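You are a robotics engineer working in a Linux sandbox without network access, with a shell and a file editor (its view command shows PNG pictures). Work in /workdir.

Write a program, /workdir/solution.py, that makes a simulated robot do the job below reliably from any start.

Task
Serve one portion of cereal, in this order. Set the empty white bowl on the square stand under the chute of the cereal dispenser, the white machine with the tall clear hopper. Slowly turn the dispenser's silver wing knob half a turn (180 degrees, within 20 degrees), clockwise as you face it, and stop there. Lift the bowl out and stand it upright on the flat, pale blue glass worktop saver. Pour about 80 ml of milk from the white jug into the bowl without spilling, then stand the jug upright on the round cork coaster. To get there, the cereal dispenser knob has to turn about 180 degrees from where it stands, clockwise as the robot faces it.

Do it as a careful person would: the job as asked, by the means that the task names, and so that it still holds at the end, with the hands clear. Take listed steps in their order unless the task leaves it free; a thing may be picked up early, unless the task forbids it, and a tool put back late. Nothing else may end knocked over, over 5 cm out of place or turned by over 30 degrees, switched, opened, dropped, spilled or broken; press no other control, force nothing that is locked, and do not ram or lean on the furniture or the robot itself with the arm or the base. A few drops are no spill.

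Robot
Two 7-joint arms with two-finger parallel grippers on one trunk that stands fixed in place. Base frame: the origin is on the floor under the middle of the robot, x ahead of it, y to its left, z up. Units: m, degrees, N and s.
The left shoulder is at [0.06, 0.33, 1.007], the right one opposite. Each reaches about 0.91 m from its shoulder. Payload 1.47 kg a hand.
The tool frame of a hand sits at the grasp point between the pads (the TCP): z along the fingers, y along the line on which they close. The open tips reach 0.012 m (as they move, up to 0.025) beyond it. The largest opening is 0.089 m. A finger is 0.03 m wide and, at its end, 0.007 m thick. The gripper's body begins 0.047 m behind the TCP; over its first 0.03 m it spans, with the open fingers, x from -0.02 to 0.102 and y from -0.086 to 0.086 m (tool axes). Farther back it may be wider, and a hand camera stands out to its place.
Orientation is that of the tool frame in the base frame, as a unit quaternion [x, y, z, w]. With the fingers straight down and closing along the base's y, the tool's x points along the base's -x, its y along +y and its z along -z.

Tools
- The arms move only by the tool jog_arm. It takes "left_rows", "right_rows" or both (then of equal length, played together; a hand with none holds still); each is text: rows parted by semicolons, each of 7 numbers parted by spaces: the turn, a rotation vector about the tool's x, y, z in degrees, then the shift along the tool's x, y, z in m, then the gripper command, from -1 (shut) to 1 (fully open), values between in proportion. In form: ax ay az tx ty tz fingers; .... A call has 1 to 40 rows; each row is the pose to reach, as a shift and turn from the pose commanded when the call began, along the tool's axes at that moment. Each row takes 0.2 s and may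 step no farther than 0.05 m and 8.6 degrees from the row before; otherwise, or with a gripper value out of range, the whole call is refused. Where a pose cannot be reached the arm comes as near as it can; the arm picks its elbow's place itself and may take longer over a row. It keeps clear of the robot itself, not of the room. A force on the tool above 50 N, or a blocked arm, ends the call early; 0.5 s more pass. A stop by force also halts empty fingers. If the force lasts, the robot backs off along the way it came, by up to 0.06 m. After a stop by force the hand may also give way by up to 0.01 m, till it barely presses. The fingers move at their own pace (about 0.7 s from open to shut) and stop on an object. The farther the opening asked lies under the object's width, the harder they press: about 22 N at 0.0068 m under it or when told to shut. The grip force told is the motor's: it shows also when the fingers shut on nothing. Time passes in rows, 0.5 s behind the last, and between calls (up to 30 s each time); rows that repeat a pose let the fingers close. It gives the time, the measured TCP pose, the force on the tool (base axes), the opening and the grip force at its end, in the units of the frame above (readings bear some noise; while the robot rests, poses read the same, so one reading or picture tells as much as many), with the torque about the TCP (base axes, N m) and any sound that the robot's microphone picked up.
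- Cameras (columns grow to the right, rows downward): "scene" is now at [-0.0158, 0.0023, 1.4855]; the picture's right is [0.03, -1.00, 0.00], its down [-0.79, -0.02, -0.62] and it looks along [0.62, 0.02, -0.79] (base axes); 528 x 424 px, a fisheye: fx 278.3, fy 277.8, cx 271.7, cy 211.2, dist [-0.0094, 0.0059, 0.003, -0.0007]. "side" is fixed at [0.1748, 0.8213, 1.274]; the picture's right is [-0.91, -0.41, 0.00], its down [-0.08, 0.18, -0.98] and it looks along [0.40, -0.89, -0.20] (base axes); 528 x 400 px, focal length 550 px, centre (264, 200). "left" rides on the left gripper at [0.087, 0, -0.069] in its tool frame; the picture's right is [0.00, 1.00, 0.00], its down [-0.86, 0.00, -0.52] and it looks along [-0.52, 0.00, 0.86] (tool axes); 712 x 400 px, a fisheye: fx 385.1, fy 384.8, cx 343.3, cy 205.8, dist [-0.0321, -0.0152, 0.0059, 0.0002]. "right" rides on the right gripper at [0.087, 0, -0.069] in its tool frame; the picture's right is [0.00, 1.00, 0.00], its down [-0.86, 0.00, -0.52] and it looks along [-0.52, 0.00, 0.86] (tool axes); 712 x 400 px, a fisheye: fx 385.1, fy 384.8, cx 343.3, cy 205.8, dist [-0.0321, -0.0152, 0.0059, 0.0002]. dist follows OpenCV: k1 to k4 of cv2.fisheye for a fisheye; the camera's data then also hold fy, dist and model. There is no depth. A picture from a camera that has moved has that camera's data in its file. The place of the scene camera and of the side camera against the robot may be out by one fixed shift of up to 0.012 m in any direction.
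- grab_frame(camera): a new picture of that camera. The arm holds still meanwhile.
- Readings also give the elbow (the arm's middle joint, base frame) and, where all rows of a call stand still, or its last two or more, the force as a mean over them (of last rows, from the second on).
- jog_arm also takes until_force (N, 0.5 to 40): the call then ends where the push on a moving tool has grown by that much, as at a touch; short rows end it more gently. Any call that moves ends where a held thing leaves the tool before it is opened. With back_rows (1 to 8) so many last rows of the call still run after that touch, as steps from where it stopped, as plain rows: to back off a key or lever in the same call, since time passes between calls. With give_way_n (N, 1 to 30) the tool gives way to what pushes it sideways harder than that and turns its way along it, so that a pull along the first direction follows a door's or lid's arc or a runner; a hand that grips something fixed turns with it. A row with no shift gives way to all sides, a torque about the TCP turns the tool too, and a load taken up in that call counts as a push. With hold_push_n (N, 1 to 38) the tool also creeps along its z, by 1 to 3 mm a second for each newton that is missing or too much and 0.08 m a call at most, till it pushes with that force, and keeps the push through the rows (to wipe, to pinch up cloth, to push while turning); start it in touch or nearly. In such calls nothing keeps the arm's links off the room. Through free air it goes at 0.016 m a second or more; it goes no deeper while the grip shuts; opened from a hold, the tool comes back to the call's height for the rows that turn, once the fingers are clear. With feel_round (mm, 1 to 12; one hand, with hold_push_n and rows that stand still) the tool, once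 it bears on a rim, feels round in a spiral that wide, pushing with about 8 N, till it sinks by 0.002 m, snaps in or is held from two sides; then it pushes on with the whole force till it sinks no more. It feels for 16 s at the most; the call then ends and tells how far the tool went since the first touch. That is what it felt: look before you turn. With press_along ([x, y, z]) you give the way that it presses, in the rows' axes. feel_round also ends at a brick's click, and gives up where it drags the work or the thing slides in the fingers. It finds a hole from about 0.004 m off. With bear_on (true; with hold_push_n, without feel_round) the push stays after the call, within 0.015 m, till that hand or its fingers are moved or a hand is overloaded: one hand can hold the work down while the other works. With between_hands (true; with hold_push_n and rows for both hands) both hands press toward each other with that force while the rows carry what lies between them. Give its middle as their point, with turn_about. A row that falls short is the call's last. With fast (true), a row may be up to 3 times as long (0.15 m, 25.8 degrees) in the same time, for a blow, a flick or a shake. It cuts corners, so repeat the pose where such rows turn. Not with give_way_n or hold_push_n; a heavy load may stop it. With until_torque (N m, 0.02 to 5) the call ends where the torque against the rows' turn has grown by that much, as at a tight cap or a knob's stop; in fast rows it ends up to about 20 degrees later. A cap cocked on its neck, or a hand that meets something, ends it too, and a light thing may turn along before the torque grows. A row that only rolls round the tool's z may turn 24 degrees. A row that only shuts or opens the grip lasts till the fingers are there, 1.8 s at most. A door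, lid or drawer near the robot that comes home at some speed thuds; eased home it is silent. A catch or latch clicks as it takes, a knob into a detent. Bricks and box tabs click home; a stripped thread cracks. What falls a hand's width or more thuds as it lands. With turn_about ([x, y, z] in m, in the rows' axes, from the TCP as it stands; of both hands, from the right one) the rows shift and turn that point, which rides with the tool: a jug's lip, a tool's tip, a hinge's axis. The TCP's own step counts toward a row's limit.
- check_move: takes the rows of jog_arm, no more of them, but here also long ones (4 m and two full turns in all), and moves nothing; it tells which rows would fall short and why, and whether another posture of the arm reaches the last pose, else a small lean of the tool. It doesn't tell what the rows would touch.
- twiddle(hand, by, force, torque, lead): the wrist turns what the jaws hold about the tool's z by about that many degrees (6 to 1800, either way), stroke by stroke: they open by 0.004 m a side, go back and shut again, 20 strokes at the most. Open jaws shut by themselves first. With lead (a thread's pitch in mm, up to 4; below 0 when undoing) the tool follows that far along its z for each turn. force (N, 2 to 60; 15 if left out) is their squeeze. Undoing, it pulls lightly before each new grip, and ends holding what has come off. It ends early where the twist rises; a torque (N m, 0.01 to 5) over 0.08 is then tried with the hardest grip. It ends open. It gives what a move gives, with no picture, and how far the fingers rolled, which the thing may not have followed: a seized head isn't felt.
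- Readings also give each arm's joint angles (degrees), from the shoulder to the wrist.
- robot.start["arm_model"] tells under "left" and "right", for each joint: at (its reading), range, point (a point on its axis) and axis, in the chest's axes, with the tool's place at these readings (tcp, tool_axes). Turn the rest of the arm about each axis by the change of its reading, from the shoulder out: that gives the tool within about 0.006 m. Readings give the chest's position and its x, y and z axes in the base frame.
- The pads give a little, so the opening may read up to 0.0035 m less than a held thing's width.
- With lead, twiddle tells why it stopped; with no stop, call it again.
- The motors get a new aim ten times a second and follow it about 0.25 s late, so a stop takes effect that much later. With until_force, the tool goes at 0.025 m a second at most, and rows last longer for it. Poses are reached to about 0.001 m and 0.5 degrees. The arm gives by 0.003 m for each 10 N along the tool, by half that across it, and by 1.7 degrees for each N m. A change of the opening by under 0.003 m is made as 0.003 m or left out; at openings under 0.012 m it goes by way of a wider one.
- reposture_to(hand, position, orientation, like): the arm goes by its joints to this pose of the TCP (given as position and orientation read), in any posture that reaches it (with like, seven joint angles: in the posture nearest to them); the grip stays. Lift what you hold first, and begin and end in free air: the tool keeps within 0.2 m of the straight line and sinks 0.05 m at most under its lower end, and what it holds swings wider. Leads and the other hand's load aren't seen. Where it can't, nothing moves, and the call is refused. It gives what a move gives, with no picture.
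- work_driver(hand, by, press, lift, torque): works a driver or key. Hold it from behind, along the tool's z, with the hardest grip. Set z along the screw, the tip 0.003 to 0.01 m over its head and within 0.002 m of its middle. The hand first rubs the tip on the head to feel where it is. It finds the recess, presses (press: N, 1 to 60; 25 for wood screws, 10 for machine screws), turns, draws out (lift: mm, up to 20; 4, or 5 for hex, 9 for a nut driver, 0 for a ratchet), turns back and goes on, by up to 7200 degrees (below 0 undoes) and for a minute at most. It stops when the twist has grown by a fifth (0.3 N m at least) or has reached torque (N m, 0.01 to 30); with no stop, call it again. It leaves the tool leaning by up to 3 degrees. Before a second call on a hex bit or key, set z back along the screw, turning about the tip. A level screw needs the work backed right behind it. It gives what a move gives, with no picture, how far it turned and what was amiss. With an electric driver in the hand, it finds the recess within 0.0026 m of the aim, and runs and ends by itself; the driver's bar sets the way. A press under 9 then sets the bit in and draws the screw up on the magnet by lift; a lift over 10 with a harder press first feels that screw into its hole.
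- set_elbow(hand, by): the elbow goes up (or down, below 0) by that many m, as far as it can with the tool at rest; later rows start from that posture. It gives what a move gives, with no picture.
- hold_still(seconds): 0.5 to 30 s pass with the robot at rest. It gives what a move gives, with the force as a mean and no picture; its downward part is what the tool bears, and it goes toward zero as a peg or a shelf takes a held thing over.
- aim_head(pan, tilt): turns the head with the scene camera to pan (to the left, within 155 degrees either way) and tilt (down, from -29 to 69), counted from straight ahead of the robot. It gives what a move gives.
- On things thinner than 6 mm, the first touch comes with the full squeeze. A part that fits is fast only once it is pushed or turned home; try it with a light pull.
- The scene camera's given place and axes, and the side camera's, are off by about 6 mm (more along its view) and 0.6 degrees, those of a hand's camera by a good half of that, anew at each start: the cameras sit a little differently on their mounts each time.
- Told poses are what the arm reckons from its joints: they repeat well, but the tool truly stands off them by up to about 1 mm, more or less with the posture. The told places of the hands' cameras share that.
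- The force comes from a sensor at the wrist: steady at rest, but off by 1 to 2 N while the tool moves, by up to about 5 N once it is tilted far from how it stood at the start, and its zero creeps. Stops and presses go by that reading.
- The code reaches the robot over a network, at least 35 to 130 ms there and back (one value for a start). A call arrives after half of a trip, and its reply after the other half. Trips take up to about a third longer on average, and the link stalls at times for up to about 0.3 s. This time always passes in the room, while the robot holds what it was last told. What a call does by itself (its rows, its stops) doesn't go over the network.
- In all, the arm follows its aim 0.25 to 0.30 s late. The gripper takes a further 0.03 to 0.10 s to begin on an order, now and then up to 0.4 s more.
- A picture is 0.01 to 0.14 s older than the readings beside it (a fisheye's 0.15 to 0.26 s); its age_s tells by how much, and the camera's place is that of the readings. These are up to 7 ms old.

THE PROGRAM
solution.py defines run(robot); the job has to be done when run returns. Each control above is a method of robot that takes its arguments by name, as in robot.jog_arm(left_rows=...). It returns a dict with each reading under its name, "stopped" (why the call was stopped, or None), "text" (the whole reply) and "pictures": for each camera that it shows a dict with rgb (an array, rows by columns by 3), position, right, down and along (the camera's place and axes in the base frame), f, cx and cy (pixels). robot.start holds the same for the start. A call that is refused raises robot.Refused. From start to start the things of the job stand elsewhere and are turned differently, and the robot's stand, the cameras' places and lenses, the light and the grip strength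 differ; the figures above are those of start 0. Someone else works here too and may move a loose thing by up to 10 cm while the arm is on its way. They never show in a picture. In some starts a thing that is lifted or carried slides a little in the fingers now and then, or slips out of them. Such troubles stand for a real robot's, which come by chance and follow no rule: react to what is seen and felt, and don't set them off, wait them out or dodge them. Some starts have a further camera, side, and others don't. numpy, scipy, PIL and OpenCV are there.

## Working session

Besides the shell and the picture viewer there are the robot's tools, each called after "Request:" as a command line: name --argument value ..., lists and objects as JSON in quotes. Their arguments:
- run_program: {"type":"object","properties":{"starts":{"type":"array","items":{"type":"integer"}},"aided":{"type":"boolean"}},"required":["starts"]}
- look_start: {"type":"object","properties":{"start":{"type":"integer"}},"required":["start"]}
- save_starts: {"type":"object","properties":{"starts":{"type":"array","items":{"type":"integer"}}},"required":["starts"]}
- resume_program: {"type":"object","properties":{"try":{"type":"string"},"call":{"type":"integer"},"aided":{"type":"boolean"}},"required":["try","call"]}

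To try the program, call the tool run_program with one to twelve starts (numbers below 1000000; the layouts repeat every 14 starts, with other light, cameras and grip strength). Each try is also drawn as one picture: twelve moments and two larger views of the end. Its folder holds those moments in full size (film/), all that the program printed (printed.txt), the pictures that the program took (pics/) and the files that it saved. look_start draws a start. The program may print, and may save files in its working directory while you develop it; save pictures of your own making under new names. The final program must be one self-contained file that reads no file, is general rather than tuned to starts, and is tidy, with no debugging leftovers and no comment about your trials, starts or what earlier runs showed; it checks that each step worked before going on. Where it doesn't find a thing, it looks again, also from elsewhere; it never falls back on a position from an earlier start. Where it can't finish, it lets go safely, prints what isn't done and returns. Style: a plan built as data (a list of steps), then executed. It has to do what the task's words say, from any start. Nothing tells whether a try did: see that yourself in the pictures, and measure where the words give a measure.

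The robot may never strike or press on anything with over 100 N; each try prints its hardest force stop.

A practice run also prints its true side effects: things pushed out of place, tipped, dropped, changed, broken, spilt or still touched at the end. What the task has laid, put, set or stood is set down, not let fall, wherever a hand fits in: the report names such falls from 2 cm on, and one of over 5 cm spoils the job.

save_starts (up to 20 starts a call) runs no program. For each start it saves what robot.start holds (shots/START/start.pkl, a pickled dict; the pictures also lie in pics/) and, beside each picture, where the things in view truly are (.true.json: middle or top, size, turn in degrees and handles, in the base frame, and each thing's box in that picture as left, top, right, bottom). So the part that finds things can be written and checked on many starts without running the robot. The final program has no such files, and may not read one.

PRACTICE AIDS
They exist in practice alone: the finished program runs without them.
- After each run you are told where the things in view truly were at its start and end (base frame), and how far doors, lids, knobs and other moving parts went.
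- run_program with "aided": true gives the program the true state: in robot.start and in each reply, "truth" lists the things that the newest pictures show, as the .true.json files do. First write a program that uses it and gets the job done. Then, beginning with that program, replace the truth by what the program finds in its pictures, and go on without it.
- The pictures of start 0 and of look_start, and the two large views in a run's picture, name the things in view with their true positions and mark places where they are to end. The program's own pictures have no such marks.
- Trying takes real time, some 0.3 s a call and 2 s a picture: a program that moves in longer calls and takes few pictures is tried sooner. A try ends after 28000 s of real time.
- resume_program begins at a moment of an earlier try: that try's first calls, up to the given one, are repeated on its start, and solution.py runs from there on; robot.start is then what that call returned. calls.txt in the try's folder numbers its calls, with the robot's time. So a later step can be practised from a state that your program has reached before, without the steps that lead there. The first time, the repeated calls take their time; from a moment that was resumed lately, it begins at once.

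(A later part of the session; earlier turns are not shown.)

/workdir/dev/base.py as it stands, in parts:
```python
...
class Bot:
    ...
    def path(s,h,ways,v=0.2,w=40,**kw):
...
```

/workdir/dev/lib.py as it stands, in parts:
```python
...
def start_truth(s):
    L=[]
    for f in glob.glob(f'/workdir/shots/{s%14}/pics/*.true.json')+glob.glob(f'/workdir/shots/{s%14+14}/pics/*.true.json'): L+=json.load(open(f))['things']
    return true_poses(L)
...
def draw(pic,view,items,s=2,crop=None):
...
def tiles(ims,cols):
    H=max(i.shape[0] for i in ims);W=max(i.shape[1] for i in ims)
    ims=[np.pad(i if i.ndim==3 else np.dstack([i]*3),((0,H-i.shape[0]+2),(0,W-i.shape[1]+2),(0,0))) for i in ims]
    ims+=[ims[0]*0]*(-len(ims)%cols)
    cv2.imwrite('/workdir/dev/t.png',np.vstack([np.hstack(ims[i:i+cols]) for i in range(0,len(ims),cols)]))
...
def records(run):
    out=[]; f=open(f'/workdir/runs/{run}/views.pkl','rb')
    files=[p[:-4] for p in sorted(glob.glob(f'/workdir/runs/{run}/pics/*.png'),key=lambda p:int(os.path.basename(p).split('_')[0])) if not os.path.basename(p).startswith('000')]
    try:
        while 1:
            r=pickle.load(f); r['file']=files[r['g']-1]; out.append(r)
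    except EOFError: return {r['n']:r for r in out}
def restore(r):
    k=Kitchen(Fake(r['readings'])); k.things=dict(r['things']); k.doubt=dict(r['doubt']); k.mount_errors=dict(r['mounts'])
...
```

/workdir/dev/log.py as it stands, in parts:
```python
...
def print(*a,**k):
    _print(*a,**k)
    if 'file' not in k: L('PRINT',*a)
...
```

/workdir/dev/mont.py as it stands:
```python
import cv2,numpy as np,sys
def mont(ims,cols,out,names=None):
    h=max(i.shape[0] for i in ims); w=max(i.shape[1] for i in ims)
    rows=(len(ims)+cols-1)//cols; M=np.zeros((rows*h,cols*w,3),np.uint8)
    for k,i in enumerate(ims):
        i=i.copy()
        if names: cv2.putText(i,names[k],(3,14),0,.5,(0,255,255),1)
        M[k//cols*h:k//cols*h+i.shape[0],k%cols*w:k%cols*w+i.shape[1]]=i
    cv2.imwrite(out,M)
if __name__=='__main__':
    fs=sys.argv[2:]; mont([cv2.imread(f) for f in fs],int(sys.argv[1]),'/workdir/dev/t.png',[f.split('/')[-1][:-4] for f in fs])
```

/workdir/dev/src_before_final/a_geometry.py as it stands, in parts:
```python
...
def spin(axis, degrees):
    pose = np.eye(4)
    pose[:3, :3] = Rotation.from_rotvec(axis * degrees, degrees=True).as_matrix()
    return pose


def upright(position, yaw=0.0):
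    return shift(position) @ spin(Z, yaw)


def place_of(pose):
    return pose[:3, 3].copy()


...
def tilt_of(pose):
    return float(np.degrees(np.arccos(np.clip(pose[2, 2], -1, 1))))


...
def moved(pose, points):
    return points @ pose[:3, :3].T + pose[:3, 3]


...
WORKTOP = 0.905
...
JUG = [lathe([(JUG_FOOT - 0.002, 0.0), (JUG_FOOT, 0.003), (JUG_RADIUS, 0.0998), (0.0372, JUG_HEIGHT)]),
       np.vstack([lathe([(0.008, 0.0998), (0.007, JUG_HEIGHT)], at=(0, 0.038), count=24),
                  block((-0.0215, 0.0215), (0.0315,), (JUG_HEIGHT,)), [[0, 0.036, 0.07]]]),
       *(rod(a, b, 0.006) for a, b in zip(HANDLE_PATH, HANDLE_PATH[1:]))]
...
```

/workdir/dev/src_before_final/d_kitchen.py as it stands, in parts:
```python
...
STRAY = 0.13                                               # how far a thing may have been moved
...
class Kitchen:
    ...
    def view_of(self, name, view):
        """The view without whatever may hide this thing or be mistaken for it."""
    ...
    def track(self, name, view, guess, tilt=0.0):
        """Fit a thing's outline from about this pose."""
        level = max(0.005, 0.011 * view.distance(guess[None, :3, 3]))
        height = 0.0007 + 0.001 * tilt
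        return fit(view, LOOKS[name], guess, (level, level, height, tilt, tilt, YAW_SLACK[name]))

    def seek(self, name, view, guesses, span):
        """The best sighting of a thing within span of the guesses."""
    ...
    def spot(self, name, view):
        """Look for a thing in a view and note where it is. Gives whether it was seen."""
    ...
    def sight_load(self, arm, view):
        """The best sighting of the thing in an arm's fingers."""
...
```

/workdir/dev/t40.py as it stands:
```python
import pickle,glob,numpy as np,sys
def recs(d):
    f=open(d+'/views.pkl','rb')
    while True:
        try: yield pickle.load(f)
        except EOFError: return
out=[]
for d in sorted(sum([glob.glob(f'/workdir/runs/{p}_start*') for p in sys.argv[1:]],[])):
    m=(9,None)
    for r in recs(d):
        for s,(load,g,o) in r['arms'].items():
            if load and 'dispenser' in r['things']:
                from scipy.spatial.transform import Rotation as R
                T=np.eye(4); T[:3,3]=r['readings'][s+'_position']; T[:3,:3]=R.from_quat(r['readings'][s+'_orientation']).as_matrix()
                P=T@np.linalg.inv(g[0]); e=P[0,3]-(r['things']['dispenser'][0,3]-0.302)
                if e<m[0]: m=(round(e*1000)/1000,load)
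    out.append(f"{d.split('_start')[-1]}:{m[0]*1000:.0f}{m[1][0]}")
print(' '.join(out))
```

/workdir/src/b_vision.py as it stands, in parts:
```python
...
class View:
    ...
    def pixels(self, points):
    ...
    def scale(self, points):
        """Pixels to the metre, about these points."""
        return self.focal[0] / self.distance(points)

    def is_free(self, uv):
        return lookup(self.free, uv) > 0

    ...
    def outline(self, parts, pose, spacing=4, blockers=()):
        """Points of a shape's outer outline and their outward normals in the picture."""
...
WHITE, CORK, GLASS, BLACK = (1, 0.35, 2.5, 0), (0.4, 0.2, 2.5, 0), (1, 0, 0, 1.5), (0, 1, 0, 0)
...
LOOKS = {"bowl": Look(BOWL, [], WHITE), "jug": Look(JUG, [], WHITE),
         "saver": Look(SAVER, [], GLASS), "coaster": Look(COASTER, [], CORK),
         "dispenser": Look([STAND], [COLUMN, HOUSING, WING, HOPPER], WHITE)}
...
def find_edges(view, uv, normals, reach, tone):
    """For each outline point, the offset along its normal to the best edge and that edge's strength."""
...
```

```bash
cd /workdir; python3 dev/hoops.py 018 | paste -sd';' | sed 's/_start/\//g'; python3 dev/t40.py 018; echo; echo == 2015; grep -a -B12 -A3 "cannot make out" runs/018_start2015/log.txt | cut -c1-150;  grep -a WING runs/018_start*/log.txt | awk '{printf "%s ",$3}'; echo; echo == 2026; grep -a -B16 -A12 "meets something" runs/018_start2026/log.txt | cut -c1-170; echo == 2025; sed -n '/STEP pour/,$p' runs/018_start2025/log.txt | grep -a -v "spot saver\|spot disp\|spot bowl" | cut -c1-160 | head -70
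```

```text
018/2013 [(232, 189, 11), (173, 204, 21)];018/2014 [];018/2015 [(357, 228, 6)];018/2016 [];018/2017 [(339, 237, 3), (336, 247, 2), (340, 249, 2)];018/2018 [(275, 157, 4), (171, 180, 65)];018/2019 [(235, 153, 46), (244, 172, 4), (290, 251, 31)];018/2021 [];018/2022 [(376, 201, 711), (408, 234, 116), (395, 236, 2), (402, 244, 2), (408, 246, 19)];018/2024 [];018/2025 [];018/2026 []
2013:96j 2014:82j 2015:100j 2016:82j 2017:72j 2018:95j 2019:102j 2021:73j 2022:87j 2024:81j 2025:99j 2026:99j

== 2015
[158]  #93 scene spot saver True sup0.99 seen0.88 n1  [0.761, -0.278, 0.905]
[158]  #93 scene spot dispenser True sup0.96 seen0.63 n1  [0.756, 0.07, 0.906]
[158]  #93 scene spot coaster True sup0.90 seen0.90 n1  [0.559, -0.219, 0.905]
[158]  #93 scene spot bowl True sup0.94 seen0.53 n1  [0.761, 0.071, 0.916]
[158]  #93 scene spot jug True sup0.92 seen0.86 n1  [0.681, -0.43, 0.91]
[159]    #94 jog l [0.36, 0.55, 1.2] q [-30, -45, -15, 132, 22, 60, -50] F [-1.4, 0.0, 2.4] w 0.0359  
[161]    #95 rep l [0.446, 0.519, 1.164] q [-22, -35, 3, 131, -21, 50, 9] F [-0.7, -0.4, 0.8] w 0.0359  
[164]    #96 rep l [0.561, 0.357, 1.168] q [-14, -25, 20, 131, -64, 39, 68] F [-2.1, -1.4, 1.7] w 0.0359  
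[166]    #97 rep l [0.558, 0.07, 1.11] q [-3, -14, 36, 130, -108, 30, 128] F [-3.3, -1.1, 4.0] w 0.0359  
[166]  #98 left spot dispenser True sup0.74 seen0.55 n9  [0.759, 0.005, 0.906]
[166]  #98 left spot bowl True sup0.81 seen0.74 n9  [0.759, 0.068, 0.917]
[166] WING_ANGLE None 
[166] PRINT turn the knob half a turn: cannot make out how the knob stands
[169]    #99 rep l [0.562, 0.357, 1.166] q [-12, -24, 19, 131, -65, 40, 68] F [-2.0, -1.6, 1.8] w 0.0359  
[171]    #100 rep l [0.446, 0.519, 1.161] q [-21, -34, 2, 131, -21, 50, 9] F [-1.0, -0.5, 1.0] w 0.0359  
[173]    #101 rep l [0.36, 0.55, 1.2] q [-30, -45, -15, 132, 22, 60, -50] F [-1.5, 0.1, 2.2] w 0.0359  
0.0 0.0 0.0 0.0 None -1.0 0.0 0.0 0.0 0.0 0.0 0.0 0.0 0.0 0.0 0.0 0.0 0.0 0.0 0.0 0.0 -1.0 -1.0 -1.0 0.0 
== 2026
[146]  #84 scene spot dispenser True sup0.98 seen1.00 n1  [0.717, 0.053, 0.906]
[146]  #84 scene spot coaster True sup0.96 seen1.00 n1  [0.498, -0.171, 0.905]
[146]  #84 scene spot jug True sup0.84 seen0.89 n21  [0.627, -0.434, 0.909]
[146] WAY left bowl c23 g0.0 eNone (-36,35,up)>(-50,35,up) yaw61 q[-27, 27, 0, 95, 68, 52, -72]
[154]    #85 jog l [0.719, 0.401, 0.976] q [-20, 20, 6, 105, 74, 39, -72] F [-0.6, 0.0, -2.9] w 0.0081  
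[154]  #86 left hold bowl 0.96/0.37 best 0.96 n1  borne 2.9 tilt 0.4 true None grip [68.0, 0.0, 50.0]
[158]    #87 jog l [0.731, 0.312, 0.976] q [-14, 22, 9, 103, 73, 38, -71] F [-0.3, 0.1, -2.8] w 0.0081  
[158]  #88 left hold bowl 0.96/0.31 best 0.96 n1  borne 2.8 tilt 0.5 true None grip [68.0, 0.0, 51.0]
[163]    #89 jog l [0.743, 0.223, 0.975] q [-8, 25, 12, 99, 69, 36, -68] F [-0.4, -0.3, -3.0] w 0.0081  
[163]  #90 left hold bowl 0.97/0.29 best 0.97 n1  borne 3.0 tilt 0.4 true None grip [68.0, 0.0, 51.0]
[163]  #90 left spot dispenser False sup0.63 seen0.38 n9  [0.717, 0.053, 0.906]
[163]  #91 scene spot dispenser True sup0.97 seen0.75 n1  [0.717, 0.053, 0.906]
[169]    #92 jog l [0.748, 0.129, 0.977] q [-1, 28, 15, 96, 69, 27, -63] F [-1.9, 0.3, -2.4] w 0.0081 stopped in row 23 (left hand): the force on the tool changed by as m
[169]  #93 left hold bowl 0.61/0.45 best 0.71 n13  borne 2.4 tilt 0.8 true None grip [70.0, 0.0, 50.0]
[171]    #94 jog l [0.748, 0.128, 0.976] q [0, 28, 15, 96, 69, 27, -63] F [-0.3, -0.1, -2.9] w 0.0081 stopped in row 3 (left hand): the force on the tool changed by as mu
[171]  #95 left hold bowl 0.74/0.45 best 0.74 n1  borne 2.9 tilt 1.0 true None grip [69.0, 0.0, 49.0]
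[171] PRINT set the bowl on the stand: the bowl meets something
[172]    #96 jog l [0.748, 0.128, 0.976] q [0, 28, 15, 96, 69, 27, -62] F [-1.2, 0.1, -3.2] w 0.0081 stopped in row 2 (left hand): the force on the tool changed by as muc
[173]    #97 jog l [0.748, 0.128, 0.976] q [0, 28, 15, 96, 69, 27, -62] F [-0.3, 0.0, 0.0] w 0.0231  
[175]    #98 jog l [0.721, 0.16, 1.004] q [-4, 20, 14, 102, 69, 31, -62] F [-0.8, 0.0, -0.1] w 0.0231  
[177]    #99 jog l [0.689, 0.197, 1.064] q [-7, 9, 12, 107, 65, 38, -57] F [-0.8, 0.1, -0.3] w 0.0231  
[180]    #100 rep l [0.361, 0.55, 1.2] q [-30, -44, -15, 131, 23, 60, -50] F [-0.5, -0.2, -0.3] w 0.0231  
[180]  #101 scene spot saver True sup0.99 seen0.88 n1  [0.708, -0.28, 0.904]
[180]  #101 scene spot dispenser True sup0.96 seen0.65 n1  [0.705, 0.069, 0.906]
[180]  #101 scene spot coaster True sup0.96 seen1.00 n1  [0.498, -0.171, 0.905]
[180]  #101 scene spot bowl True sup0.94 seen0.50 n1  [0.714, 0.07, 0.916]
[180]  #101 scene spot jug True sup0.84 seen0.89 n21  [0.627, -0.434, 0.909]
[180] STEP set the bowl on the stand True
[180]  #102 scene spot saver True sup0.99 seen0.88 n1  [0.708, -0.28, 0.904]
== 2025
[273] STEP pour the milk True
[273]  #143 right hold jug 0.81/0.72 best 0.81 n1  borne 2.4 tilt 0.5 true None grip [-4.0, -4.0, 55.0]
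[273]  #143 right spot coaster False sup0.10 seen0.51 n9  [0.501, -0.222, 0.905]
[273]  #144 scene spot coaster True sup0.96 seen1.00 n1  [0.5, -0.222, 0.905]
[273] WAY right jug c10 g2.0 eNone (43,15,up)>(74,15,up) yaw30 q[-18, 26, -13, 104, 93, 71, -128]
[280]    #145 jog r [0.597, -0.504, 0.98] q [-25, 18, -17, 116, 86, 80, -132] F [-0.3, -0.2, -1.7] w 0.07  
[280]  #146 right hold jug 0.89/0.72 best 0.89 n1  borne 2.2 tilt 0.1 true None grip [-3.0, -3.0, 55.0]
[285]    #147 jog r [0.548, -0.41, 0.98] q [-23, 12, -15, 124, 78, 86, -136] F [-0.2, -0.1, -1.8] w 0.07  
[285]  #148 right hold jug 0.87/0.73 best 0.87 n1  borne 2.3 tilt 0.3 true None grip [-3.0, -4.0, 56.0]
[288]    #149 jog r [0.537, -0.39, 0.98] q [-22, 11, -14, 125, 76, 87, -136] F [-0.8, -0.1, 0.1] w 0.0716 stopped in row 8 (right hand): the force on the tool c
[288] PRINT stand the jug on the coaster: the jug has slid in the fingers
[290]    #151 jog r [0.536, -0.39, 0.98] q [-22, 11, -14, 125, 76, 88, -138] F [-0.4, 0.0, 1.0] w 0.0716 stopped in row 3 (right hand): the force on the tool ch
[292]    #152 jog r [0.536, -0.39, 0.98] q [-23, 12, -14, 125, 76, 88, -138] F [-0.2, -0.1, 0.8] w 0.0888  
[294]    #153 jog r [0.5, -0.458, 0.998] q [-29, 13, -19, 120, 70, 98, -138] F [-0.4, 0.0, 0.6] w 0.0888  
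[296]    #154 jog r [0.471, -0.511, 1.065] q [-34, 11, -22, 111, 66, 108, -131] F [-0.2, 0.3, 0.4] w 0.0888  
[298]    #155 rep r [0.419, -0.518, 1.109] q [-32, -17, -19, 122, 44, 84, -91] F [-0.1, 0.0, 0.5] w 0.0888  
[300]    #156 rep r [0.36, -0.55, 1.2] q [-30, -45, -15, 132, 23, 60, -50] F [0.0, -0.5, 0.5] w 0.0888  
[300]  #157 scene spot coaster True sup0.96 seen1.00 n1  [0.5, -0.222, 0.905]
[300]  #157 scene spot jug True sup0.93 seen0.96 n1  [0.533, -0.389, 0.905]
[300] WAY right jug c7 g0.0 eNone (58,70,up)>(57,70,up) yaw15 q[-5, -8, -15, 106, 18, 78, -82]
[302]    #158 jog r [0.36, -0.55, 1.2] q [-30, -44, -15, 131, 23, 60, -50] F [0.1, -0.4, 0.4] w 0.0888  
[304]    #159 rep r [0.511, -0.425, 1.104] q [-8, -8, -13, 106, 18, 78, -82] F [-0.6, 0.1, 0.6] w 0.0888  
[304]  #160 right spot jug True sup0.97 seen0.98 n1  [0.532, -0.386, 0.905]
[306]    #161 jog r [0.518, -0.407, 1.047] q [-7, -7, -11, 114, 19, 69, -83] F [0.2, -0.3, 0.9] w 0.0888  
[306]  #162 right spot jug True sup0.97 seen0.98 n1  [0.533, -0.387, 0.906]
[311]    #163 jog r [0.534, -0.388, 0.983] q [-5, -3, -10, 121, 22, 58, -84] F [0.3, -0.1, 0.3] w 0.0888  
[313]    #164 jog r [0.534, -0.388, 0.982] q [-5, -3, -10, 121, 22, 58, -85] F [0.1, -0.1, 0.6] w 0.0732  
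[316]    #165 jog r [0.532, -0.386, 0.998] q [-5, -5, -10, 120, 21, 60, -84] F [-0.1, -0.1, -2.3] w 0.0732  
[316]  #166 right hold jug 0.58/0.59 best 0.59 n13  borne 2.6 tilt 0.6 true None grip [-1.0, -0.0, 77.0]
[316]  #166 right spot coaster True sup0.99 seen0.57 n1  [0.499, -0.219, 0.905]
[316]  #167 scene spot coaster True sup0.96 seen1.00 n1  [0.499, -0.219, 0.905]
[316] WAY right jug c7 g0.0 eNone (59,70,up)>(57,70,up) yaw15 q[-5, -5, -10, 120, 21, 60, -84]
[323]    #168 jog r [0.519, -0.32, 0.998] q [-1, -10, -5, 126, 21, 56, -76] F [0.3, -0.3, -2.0] w 0.0732  
[323]  #169 right hold jug 0.61/0.59 best 0.61 n13  borne 2.3 tilt 0.3 true None grip [0.0, -1.0, 78.0]
[327]    #170 jog r [0.516, -0.303, 0.999] q [0, -11, -3, 127, 20, 56, -73] F [0.3, -0.5, -2.1] w 0.0732  
[327]  #171 right hold jug 0.62/0.59 best 0.62 n13  borne 2.4 tilt 0.5 true None grip [0.0, -0.0, 78.0]
[331]    #172 jog r [0.512, -0.286, 0.999] q [0, -12, -2, 128, 21, 55, -71] F [0.2, -0.1, -1.9] w 0.0732  
[331]  #173 right hold jug 0.60/0.58 best 0.60 n13  borne 2.2 tilt 0.2 true None grip [0.0, -0.0, 78.0]
[331]  #173 right spot coaster True sup0.99 seen0.81 n1  [0.499, -0.22, 0.904]
[335]    #174 jog r [0.508, -0.265, 1.0] q [2, -12, 0, 129, 21, 54, -68] F [0.0, 0.0, 0.4] w 0.074 stopped in row 8 (right hand): the force on the tool changed 
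[335] PRINT stand the jug on the coaster: the jug has slid in the fingers
[338]    #176 jog r [0.508, -0.265, 1.0] q [2, -12, 0, 129, 20, 54, -68] F [0.5, 0.8, 0.7] w 0.0728 stopped in row 2 (right hand): the force on the tool changed
[339]    #177 jog r [0.508, -0.266, 1.0] q [1, -12, 0, 129, 20, 54, -68] F [0.4, -0.4, 0.2] w 0.0888  
[342]    #178 jog r [0.495, -0.285, 1.065] q [0, -17, -2, 122, 17, 66, -67] F [0.5, -0.1, 0.2] w 0.0888  
[345]    #179 jog r [0.486, -0.301, 1.122] q [-1, -18, -4, 114, 16, 75, -66] F [0.3, 0.0, 0.5] w 0.0888  
[346]    #180 rep r [0.359, -0.55, 1.2] q [-30, -45, -15, 131, 22, 60, -50] F [-0.2, -0.3, 0.1] w 0.0888  
[346]  #181 scene spot coaster True sup0.93 seen0.64 n1  [0.499, -0.22, 0.904]
[346]  #181 scene spot jug True sup0.84 seen0.64 n21  [0.504, -0.277, 0.911]
[346] WAY right jug c7 g0.0 eNone (56,70,up)>(57,70,up) yaw15 q[-5, -20, -2, 117, 18, 74, -66]
[350]    #182 jog r [0.36, -0.55, 1.2] q [-30, -45, -15, 132, 22, 60, -50] F [0.0, -0.4, 0.6] w 0.0888  
[352]    #183 rep r [0.479, -0.315, 1.111] q [-6, -20, -1, 117, 18, 74, -67] F [0.2, -0.1, 0.0] w 0.0888  
[352]  #184 right spot jug False sup0.77 seen0.91 n22  [0.504, -0.277, 0.911]
[352] PRINT stand the jug on the coaster: the jug is no longer where it was
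[355]    #185 rep r [0.36, -0.551, 1.201] q [-30, -44, -15, 131, 23, 60, -50] F [0.5, -0.1, 0.5] w 0.0888  
[355]  #186 scene spot coaster True sup0.94 seen0.73 n1  [0.499, -0.22, 0.904]
[355]  #186 scene spot jug True sup0.75 seen0.75 n22  [0.505, -0.278, 0.911]
[355] WAY right jug c7 g0.0 eNone (56,70,up)>(57,70,up) yaw15 q[-5, -20, -2, 117, 18, 74, -66]
[359]    #187 jog r [0.36, -0.55, 1.2] q [-31, -45, -15, 131, 22, 60, -50] F [0.1, -0.3, 0.4] w 0.0888  
[361]    #188 rep r [0.48, -0.316, 1.111] q [-7, -20, -1, 117, 18, 74, -67] F [0.2, 0.0, 0.0] w 0.0888  
[361]  #189 right spot jug True sup0.82 seen0.92 n22  [0.511, -0.286, 0.905]
[365]    #190 jog r [0.497, -0.305, 1.047] q [-5, -16, 0, 124, 20, 64, -69] F [0.4, -0.3, 0.4] w 0.0888  
[365]  #191 right spot jug True sup0.62 seen0.98 n22  [0.509, -0.285, 0.904]
[371]    #192 jog r [0.51, -0.285, 0.981] q [-4, -11, 2, 131, 22, 52, -70] F [0.1, -0.2, 0.4] w 0.0888  
[373]    #193 jog r [0.51, -0.285, 0.981] q [-3, -11, 2, 131, 22, 52, -70] F [0.2, -0.5, 0.2] w 0.0748  
[374]    #194 jog r [0.508, -0.286, 0.998] q [-4, -13, 2, 129, 21, 54, -68] F [0.2, -0.2, -2.1] w 0.0748  
[374]  #195 right hold jug 0.35/0.60 best 0.56 n13  borne 2.5 tilt 7.9 true None grip [-1.0, -2.0, 72.0]
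[374]  #195 right spot coaster True sup0.99 seen0.75 n1  [0.499, -0.22, 0.905]
[374]  #196 scene spot coaster True sup0.94 seen0.77 n1  [0.499, -0.22, 0.905]
[374] WAY right jug c7 g0.0 eNone (56,70,up)>(41,75,up) yaw15 q[-4, -13, 2, 129, 21, 54, -68]
[379]    #197 jog r [0.505, -0.254, 0.995] q [-3, -14, 9, 131, 12, 51, -57] F [0.5, -0.2, -2.2] w 0.0748  
```

View /workdir/dev/t.png

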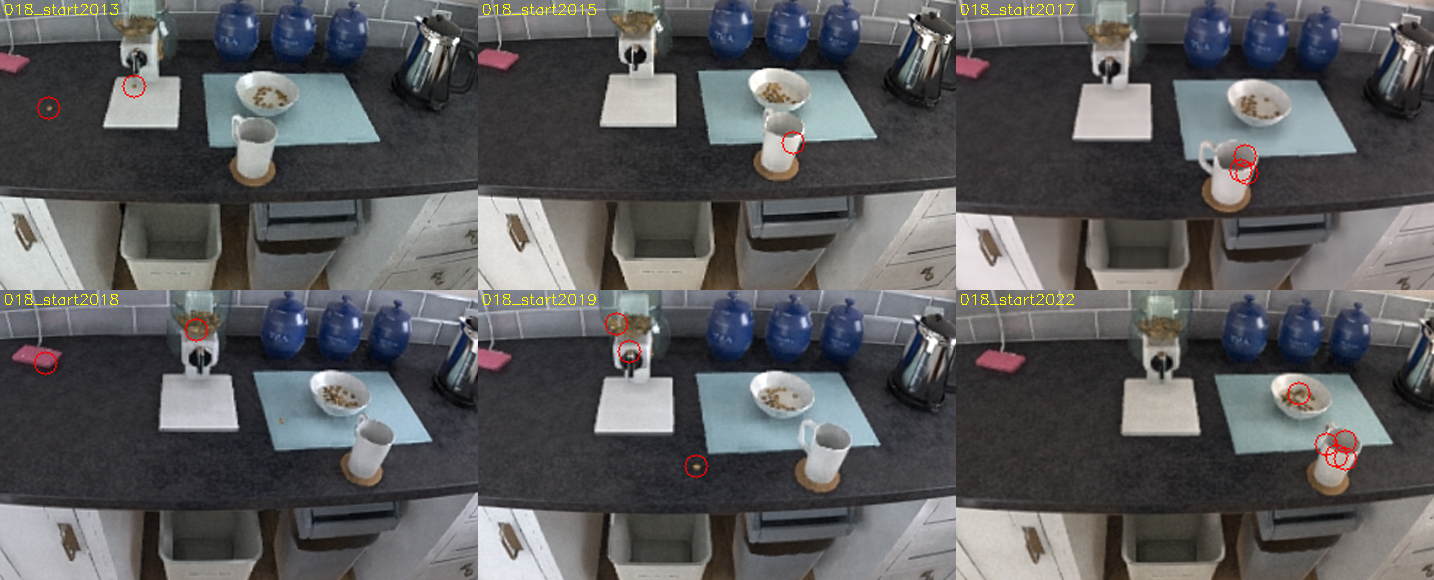

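```bash
cd /workdir; grep -a "spot dispenser" runs/018_start2026/log.txt | sed -n 1,22p | cut -c1-100; sed -n 40,100p dev/lib.py
```

```text
[14]  #16 scene spot dispenser True sup0.88 seen1.00 n8  [0.706, 0.069, 0.905]
[14]  #17 scene spot dispenser True sup0.97 seen0.70 n1  [0.706, 0.069, 0.905]
[25]  #20 right spot dispenser True sup0.96 seen0.65 n1  [0.705, 0.07, 0.905]
[28]  #22 right spot dispenser True sup0.96 seen0.68 n1  [0.704, 0.071, 0.906]
[36]  #27 scene spot dispenser False sup0.46 seen0.37 n9  [0.704, 0.071, 0.906]
[78]  #42 scene spot dispenser True sup0.98 seen1.00 n1  [0.704, 0.071, 0.906]
[82]  #45 right spot dispenser False sup0.96 seen0.27 n9  [0.704, 0.071, 0.906]
[86]  #47 right spot dispenser False sup0.04 seen0.35 n9  [0.704, 0.071, 0.906]
[94]  #52 scene spot dispenser True sup0.98 seen1.00 n1  [0.704, 0.071, 0.906]
[122]  #67 scene spot dispenser True sup0.98 seen1.00 n1  [0.704, 0.071, 0.906]
[122]  #68 scene spot dispenser True sup0.98 seen1.00 n1  [0.704, 0.071, 0.906]
[128]  #71 left spot dispenser True sup0.61 seen1.00 n9  [0.704, 0.071, 0.906]
[131]  #73 left spot dispenser True sup0.73 seen0.67 n9  [0.713, 0.044, 0.906]
[136]  #77 left spot dispenser True sup0.60 seen0.99 n9  [0.717, 0.053, 0.906]
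[139]  #79 left spot dispenser False sup0.69 seen0.67 n9  [0.717, 0.053, 0.906]
[146]  #83 left spot dispenser False sup0.64 seen0.66 n9  [0.717, 0.053, 0.906]
[146]  #84 scene spot dispenser True sup0.98 seen1.00 n1  [0.717, 0.053, 0.906]
[163]  #90 left spot dispenser False sup0.63 seen0.38 n9  [0.717, 0.053, 0.906]
[163]  #91 scene spot dispenser True sup0.97 seen0.75 n1  [0.717, 0.053, 0.906]
[180]  #101 scene spot dispenser True sup0.96 seen0.65 n1  [0.705, 0.069, 0.906]
[180]  #102 scene spot dispenser True sup0.96 seen0.62 n1  [0.704, 0.07, 0.906]
[190]  #107 left spot dispenser False sup0.97 seen0.24 n9  [0.704, 0.07, 0.906]
    return inverse(fit(view,look,np.eye(4),(.0022,.0022,.004,.25,.25,.25)).pose)
def tiles(ims,cols):
    H=max(i.shape[0] for i in ims);W=max(i.shape[1] for i in ims)
    ims=[np.pad(i if i.ndim==3 else np.dstack([i]*3),((0,H-i.shape[0]+2),(0,W-i.shape[1]+2),(0,0))) for i in ims]
    ims+=[ims[0]*0]*(-len(ims)%cols)
    cv2.imwrite('/workdir/dev/t.png',np.vstack([np.hstack(ims[i:i+cols]) for i in range(0,len(ims),cols)]))
class Fake:
    class Refused(Exception): pass
    def __init__(s,start): s.start=start
def offline(d):
    k=Kitchen(Fake(d['readings'])); return k
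def oview(k,d):
    v=View(d['pic'],k.mount_errors[d['cam']]); v.own_arm=k.arms.get(d['cam']); k.arms['left'].readings.update(d['readings']); return v
def set_posture(arm,q):
    T=arm.linkage.forward(np.array(q,float)[None])[0][0]
    arm.readings.update({f'{arm.side}_position':place_of(T),f'{arm.side}_orientation':Rotation.from_matrix(T[:3,:3]).as_quat(),f'{arm.side}_joint angles':list(q)})
def sim_kitchen(s):
    k=Kitchen(Fake(pickle.load(open(f'/workdir/shots/{s}/start.pkl','rb')))); k.things=start_truth(s)
    for a in k.arms.values(): set_posture(a,a.linkage.solve(rest_pose(a)[None],REST_POSTURE[None],20)[0][0])
    return k
def describe(w):
    G=w.grip.tool; a,b=w.path[0]@G,w.path[-1]@G
    f=lambda T:f"({bearing(T[:3,2]):.0f},{np.degrees(-np.arcsin(T[2,2])):.0f},{'up' if T[2,0]>.2 else 'dn' if T[2,0]<-.2 else 'lv'})"
    return f"c{w.cost:.0f} g{w.grip.cost:.1f} e{w.errand} {f(a)}>{f(b)} yaw{yaw_of(w.path[-1]):.0f} q{w.posture.round().astype(int).tolist()}"
def records(run):
    out=[]; f=open(f'/workdir/runs/{run}/views.pkl','rb')
    files=[p[:-4] for p in sorted(glob.glob(f'/workdir/runs/{run}/pics/*.png'),key=lambda p:int(os.path.basename(p).split('_')[0])) if not os.path.basename(p).startswith('000')]
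    try:
        while 1:
            r=pickle.load(f); r['file']=files[r['g']-1]; out.append(r)
    except EOFError: return {r['n']:r for r in out}
def restore(r):
    k=Kitchen(Fake(r['readings'])); k.things=dict(r['things']); k.doubt=dict(r['doubt']); k.mount_errors=dict(r['mounts'])
    for s,(load,grip,o) in r['arms'].items(): a=k.arms[s]; a.load,a.grip,a.asked_opening=load,grip and Grip(*grip),o; a.first_grip=a.grip
    p=loadpic(r['file']); v=View(p,k.mount_errors.get(r['cam'],np.eye(4))); v.own_arm=k.arms.get(r['cam']); return k,v,p
```

```bash
cd /workdir; cat > dev/t41.py <<'E'
from lib import *
ims=[]
for run,n,name,true in(('018_start2026',73,'dispenser',(.705,.07)),('018_start2026',77,'dispenser',(.705,.07)),('018_start2015',98,'dispenser',(.755,.07)),('018_start2025',166,'jug',None),('018_start2025',184,'jug',None),('018_start2025',195,'jug',None)):
    r=records(run)[n]; k,v,p=restore(r)
    if name=='dispenser':
        vo=k.view_of(name,v); s=k.track(name,vo,upright((*true,WORKTOP))); print(run,n,'at truth',s.support,s.seen,place_of(s.pose))
        k.spot(name,v); ims.append(draw(p,vo,[(LOOKS[name],k.things[name]),(LOOKS[name],upright((*true,WORKTOP)))],1))
    elif k.arms['right'].load:
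        s=k.sight_load(k.arms['right'],v); print(n,s.support,s.seen,tilt_of(s.pose)); ims.append(draw(p,k.view_of(name,v),[(LOOKS[name],s.pose)],1))
    else:
        vo=k.view_of(name,v); s=k.seek(name,vo,[k.things[name]],STRAY); print(n,s.support,s.seen,tilt_of(s.pose),place_of(s.pose)); ims.append(draw(p,vo,[(LOOKS[name],s.pose)],1))
tiles(ims,2)
E
python3 dev/t41.py
```

```text
018_start2026 73 at truth 0.5593597888946533 0.9642857313156128 [0.7097 0.0628 0.9053]
018_start2026 77 at truth 0.5371926426887512 1.0 [0.7106 0.0626 0.9054]
018_start2015 98 at truth 0.8888888955116272 0.2554744482040405 [0.7586 0.0685 0.9051]
166 0.5765600204467773 0.5857461094856262 0.5726389022208631
184 0.6961430907249451 0.9122806787490845 0.0 [ 0.5108 -0.2869  0.9051]
195 0.5648833513259888 0.6061224341392517 7.857634431985446
```

View /workdir/dev/t.png

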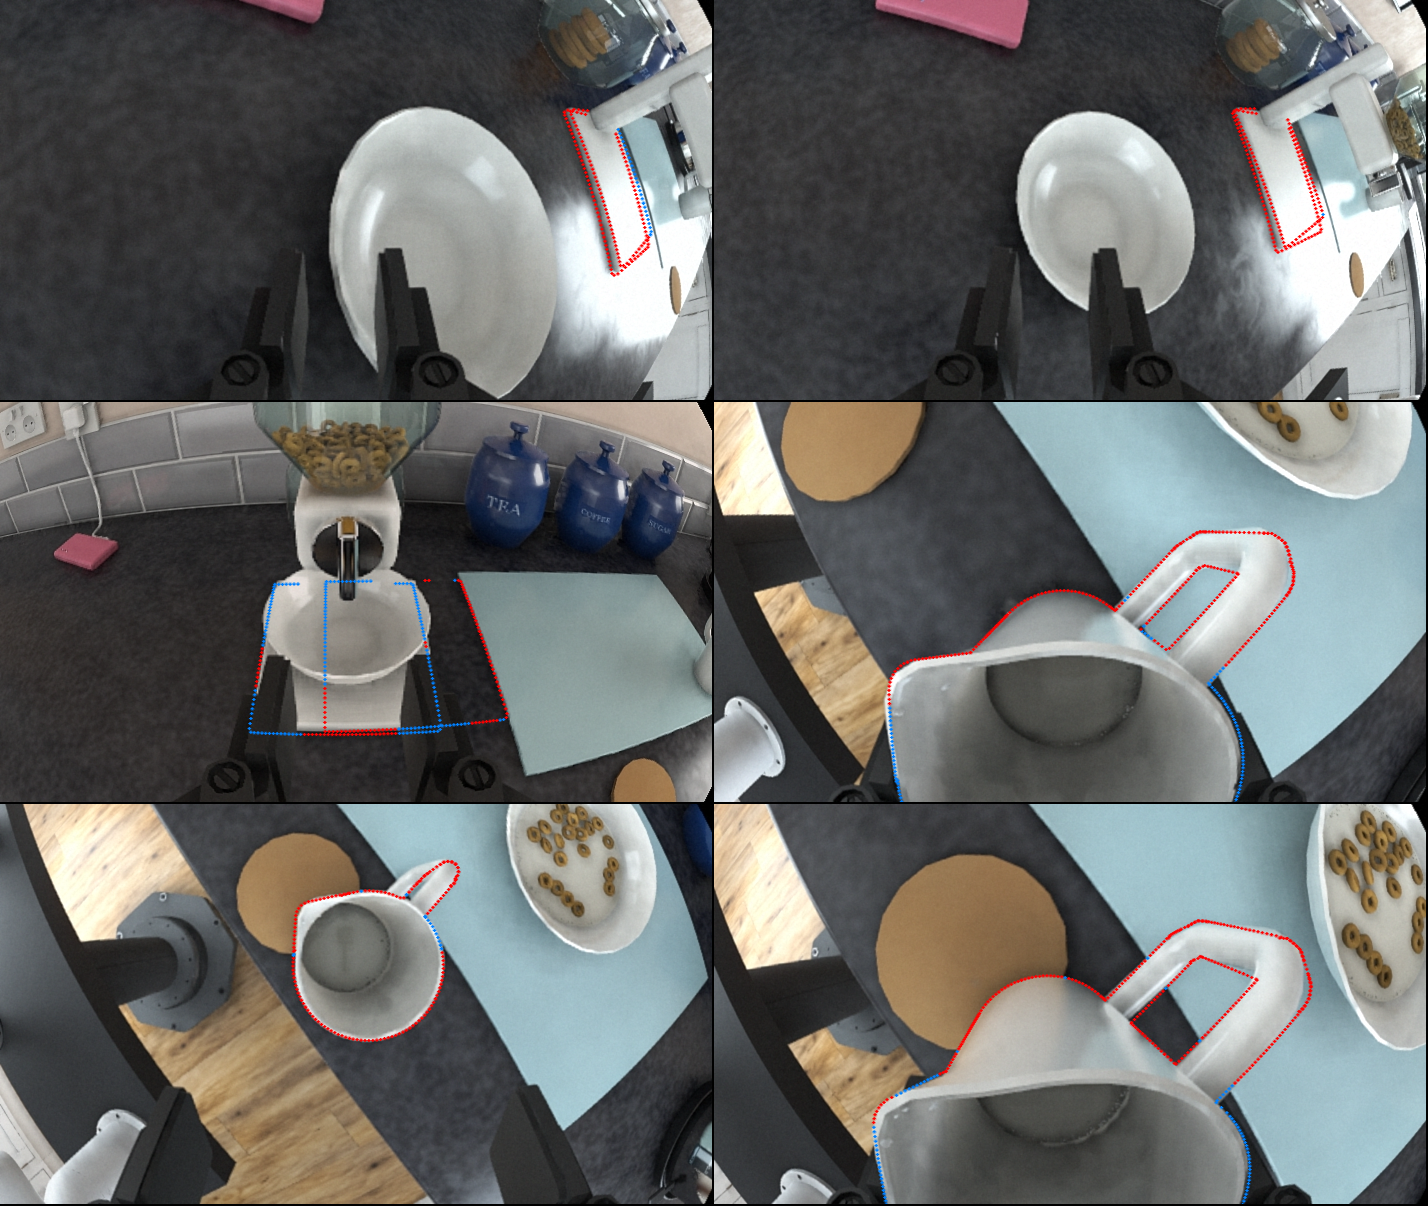

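```bash
cd /workdir; cat > dev/t42.py <<'E'
# replay every recorded spot() of a support: tracked and sought results against the truth
import os; os.environ['OMP_NUM_THREADS']=os.environ['OPENBLAS_NUM_THREADS']='1'
from lib import *
import re
runs=sorted(os.path.basename(d) for p in('014','016','017','018') for d in glob.glob(f'/workdir/runs/{p}_start*'))
out=[]
for run in runs[int(sys.argv[1])::2]:
    R=records(run); T=start_truth(int(run.split('start')[1]))
    for m in re.finditer(r'#(\d+) (\w+) spot (saver|dispenser|coaster) ',open(f'/workdir/runs/{run}/log.txt',errors='ignore').read()):
        n,cam,name=int(m[1]),m[2],m[3]
        if n not in R or name not in R[n]['things'] or 'scene' not in R[n]['mounts']: continue
        if cam=='scene' and n%3: continue
        k,v,p=restore(R[n]); vo=k.view_of(name,v); known=T[name]
        a=k.track(name,vo,known); b=None
        if a.support<.85 or a.seen<.3: b=k.seek(name,vo,[known@spin(Z,y) for y in((-20,-10,0,10,20) if name!='coaster' else(0,))],STRAY)
        out.append(dict(run=run,n=n,cam=cam,name=name,a=tuple(a),b=b and tuple(b),true=known,eye=v.camera[:3,3]))
    pickle.dump(out,open(f'/workdir/dev/spots{sys.argv[1]}.pkl','wb'))
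E
(python3 dev/t42.py 0 > dev/o0.txt 2>&1 &); (python3 dev/t42.py 1 > dev/o1.txt 2>&1 &)
python3 - <<'E'
import re,glob,numpy as np
rows=[]
for f in sorted(sum([glob.glob(f'/workdir/runs/{p}_start*/log.txt') for p in('014','015','016','017','018')],[])):
    for m in re.finditer(r'#(\d+) \w+ hold (\w+) ([\d.]+)/([\d.]+) best ([\d.]+) n(\d+).*?grip \[(.*?)\]',open(f,errors='ignore').read()):
        z=float(m[7].split(',')[2]); kind=m[2]+('' if m[2]=='bowl' else '-top' if z>66 else '-side')
        rows.append((kind,float(m[5]),float(m[4]),f.split('/')[-2],m[1]))
for k in('bowl','jug-top','jug-side'):
    r=sorted((x for x in rows if x[0]==k and x[2]>0.2),key=lambda x:x[1]); print(k,len(r),np.percentile([x[1] for x in r],[0,1,5,25,50]),[x[1:] for x in r[:5]])
E
```

```text
bowl 462 [0.66   0.75   0.8005 0.89   0.98  ] [(0.66, 0.38, '017_start111', '86'), (0.71, 0.31, '014_start41', '93'), (0.71, 0.45, '018_start2026', '93'), (0.74, 0.45, '018_start2026', '95'), (0.75, 0.3, '014_start39', '65')]
jug-top 312 [0.52 0.56 0.59 0.66 0.72] [(0.52, 0.59, '018_start2026', '54'), (0.53, 0.58, '018_start2026', '56'), (0.55, 0.59, '018_start2026', '51'), (0.56, 0.57, '015_start49', '248'), (0.56, 0.58, '015_start49', '250')]
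jug-side 581 [0.71 0.72 0.76 0.8  0.83] [(0.71, 0.74, '014_start39', '155'), (0.71, 0.69, '017_start108', '175'), (0.72, 0.81, '014_start32', '131'), (0.72, 0.81, '014_start32', '149'), (0.72, 0.77, '018_start2017', '135')]
```

```bash
cd /workdir; cat > dev/t43.py <<'E'
import os; os.environ['OMP_NUM_THREADS']=os.environ['OPENBLAS_NUM_THREADS']='1'
from lib import *
ims=[]
for run,n in(('018_start2026',54),('018_start2025',166)):
    r=records(run)[n]; k,v,p=restore(r); s=k.sight_load(k.arms['right'],v); vo=k.view_of('jug',v)
    pts,nr=vo.outline(JUG,s.pose); uv=vo.pixels(pts); f=vo.is_free(uv); uv,nr=uv[f],nr[f]
    o,st=find_edges(vo,uv,nr,5,WHITE); w=np.clip(st/.25,0,1)
    print(run,s.support,'scale',vo.scale(moved(s.pose,JUG[0])),'mean weight',w.mean(),[round(float((w*(abs(o)<t)).mean()),2) for t in(1.5,2,2.5,3,4)])
    S=2; im=cv2.resize(p['rgb'][:,:,::-1],None,fx=S,fy=S,interpolation=cv2.INTER_CUBIC)
    for a,oo,ww in zip((uv+.5)*S-.5,o,w): cv2.circle(im,tuple(np.round(a*8).astype(int).tolist()),14,(255,0,0) if ww<.5 else (0,160,0) if abs(oo)<1.5 else (0,0,255),-1,cv2.LINE_AA,3)
    ims.append(im[150:,250:1300])
tiles(ims,1)
E
python3 dev/t43.py
```

```text
018_start2026 0.5222080945968628 scale 2970.3692089869514 mean weight 0.79138213 [0.52, 0.58, 0.64, 0.7, 0.74]
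018_start2025 0.5765600204467773 scale 3080.649128579085 mean weight 0.8872863 [0.57, 0.68, 0.75, 0.81, 0.86]
```

View /workdir/dev/t.png

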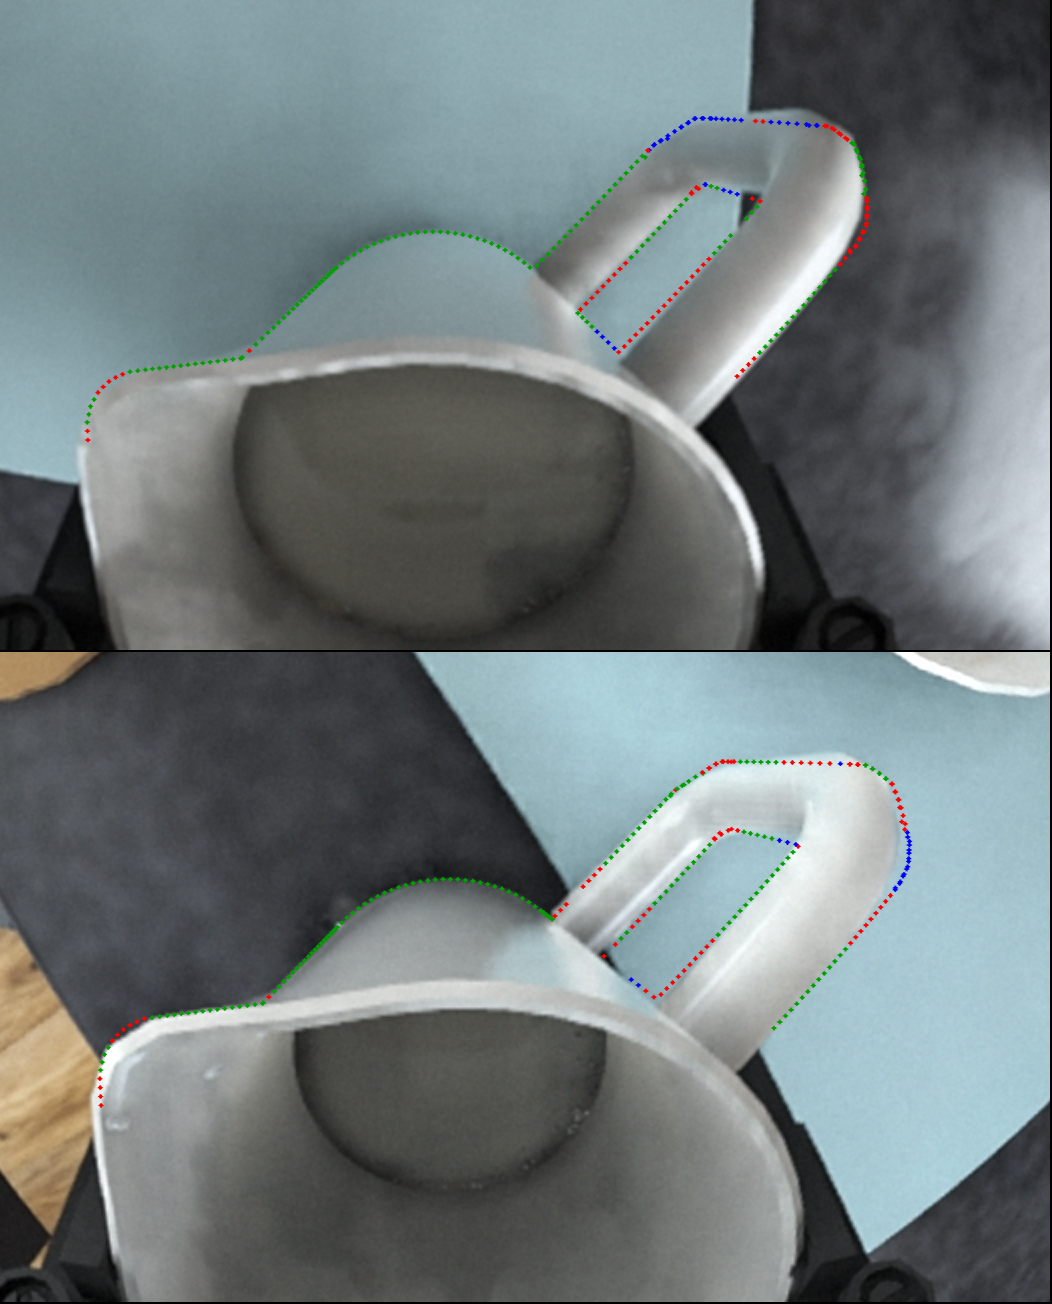

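```bash
cd /workdir; for i in $(seq 55); do pgrep -f t42.py >/dev/null || break; sleep 10; done; cat dev/o0.txt dev/o1.txt; pgrep -f t42.py; python3 -c "
import pickle
for i in (0,1): o=pickle.load(open(f'/workdir/dev/spots{i}.pkl','rb')); print(len(o),o[-1]['run'])"
```

```text
682 018_start2026
628 018_start2025
```

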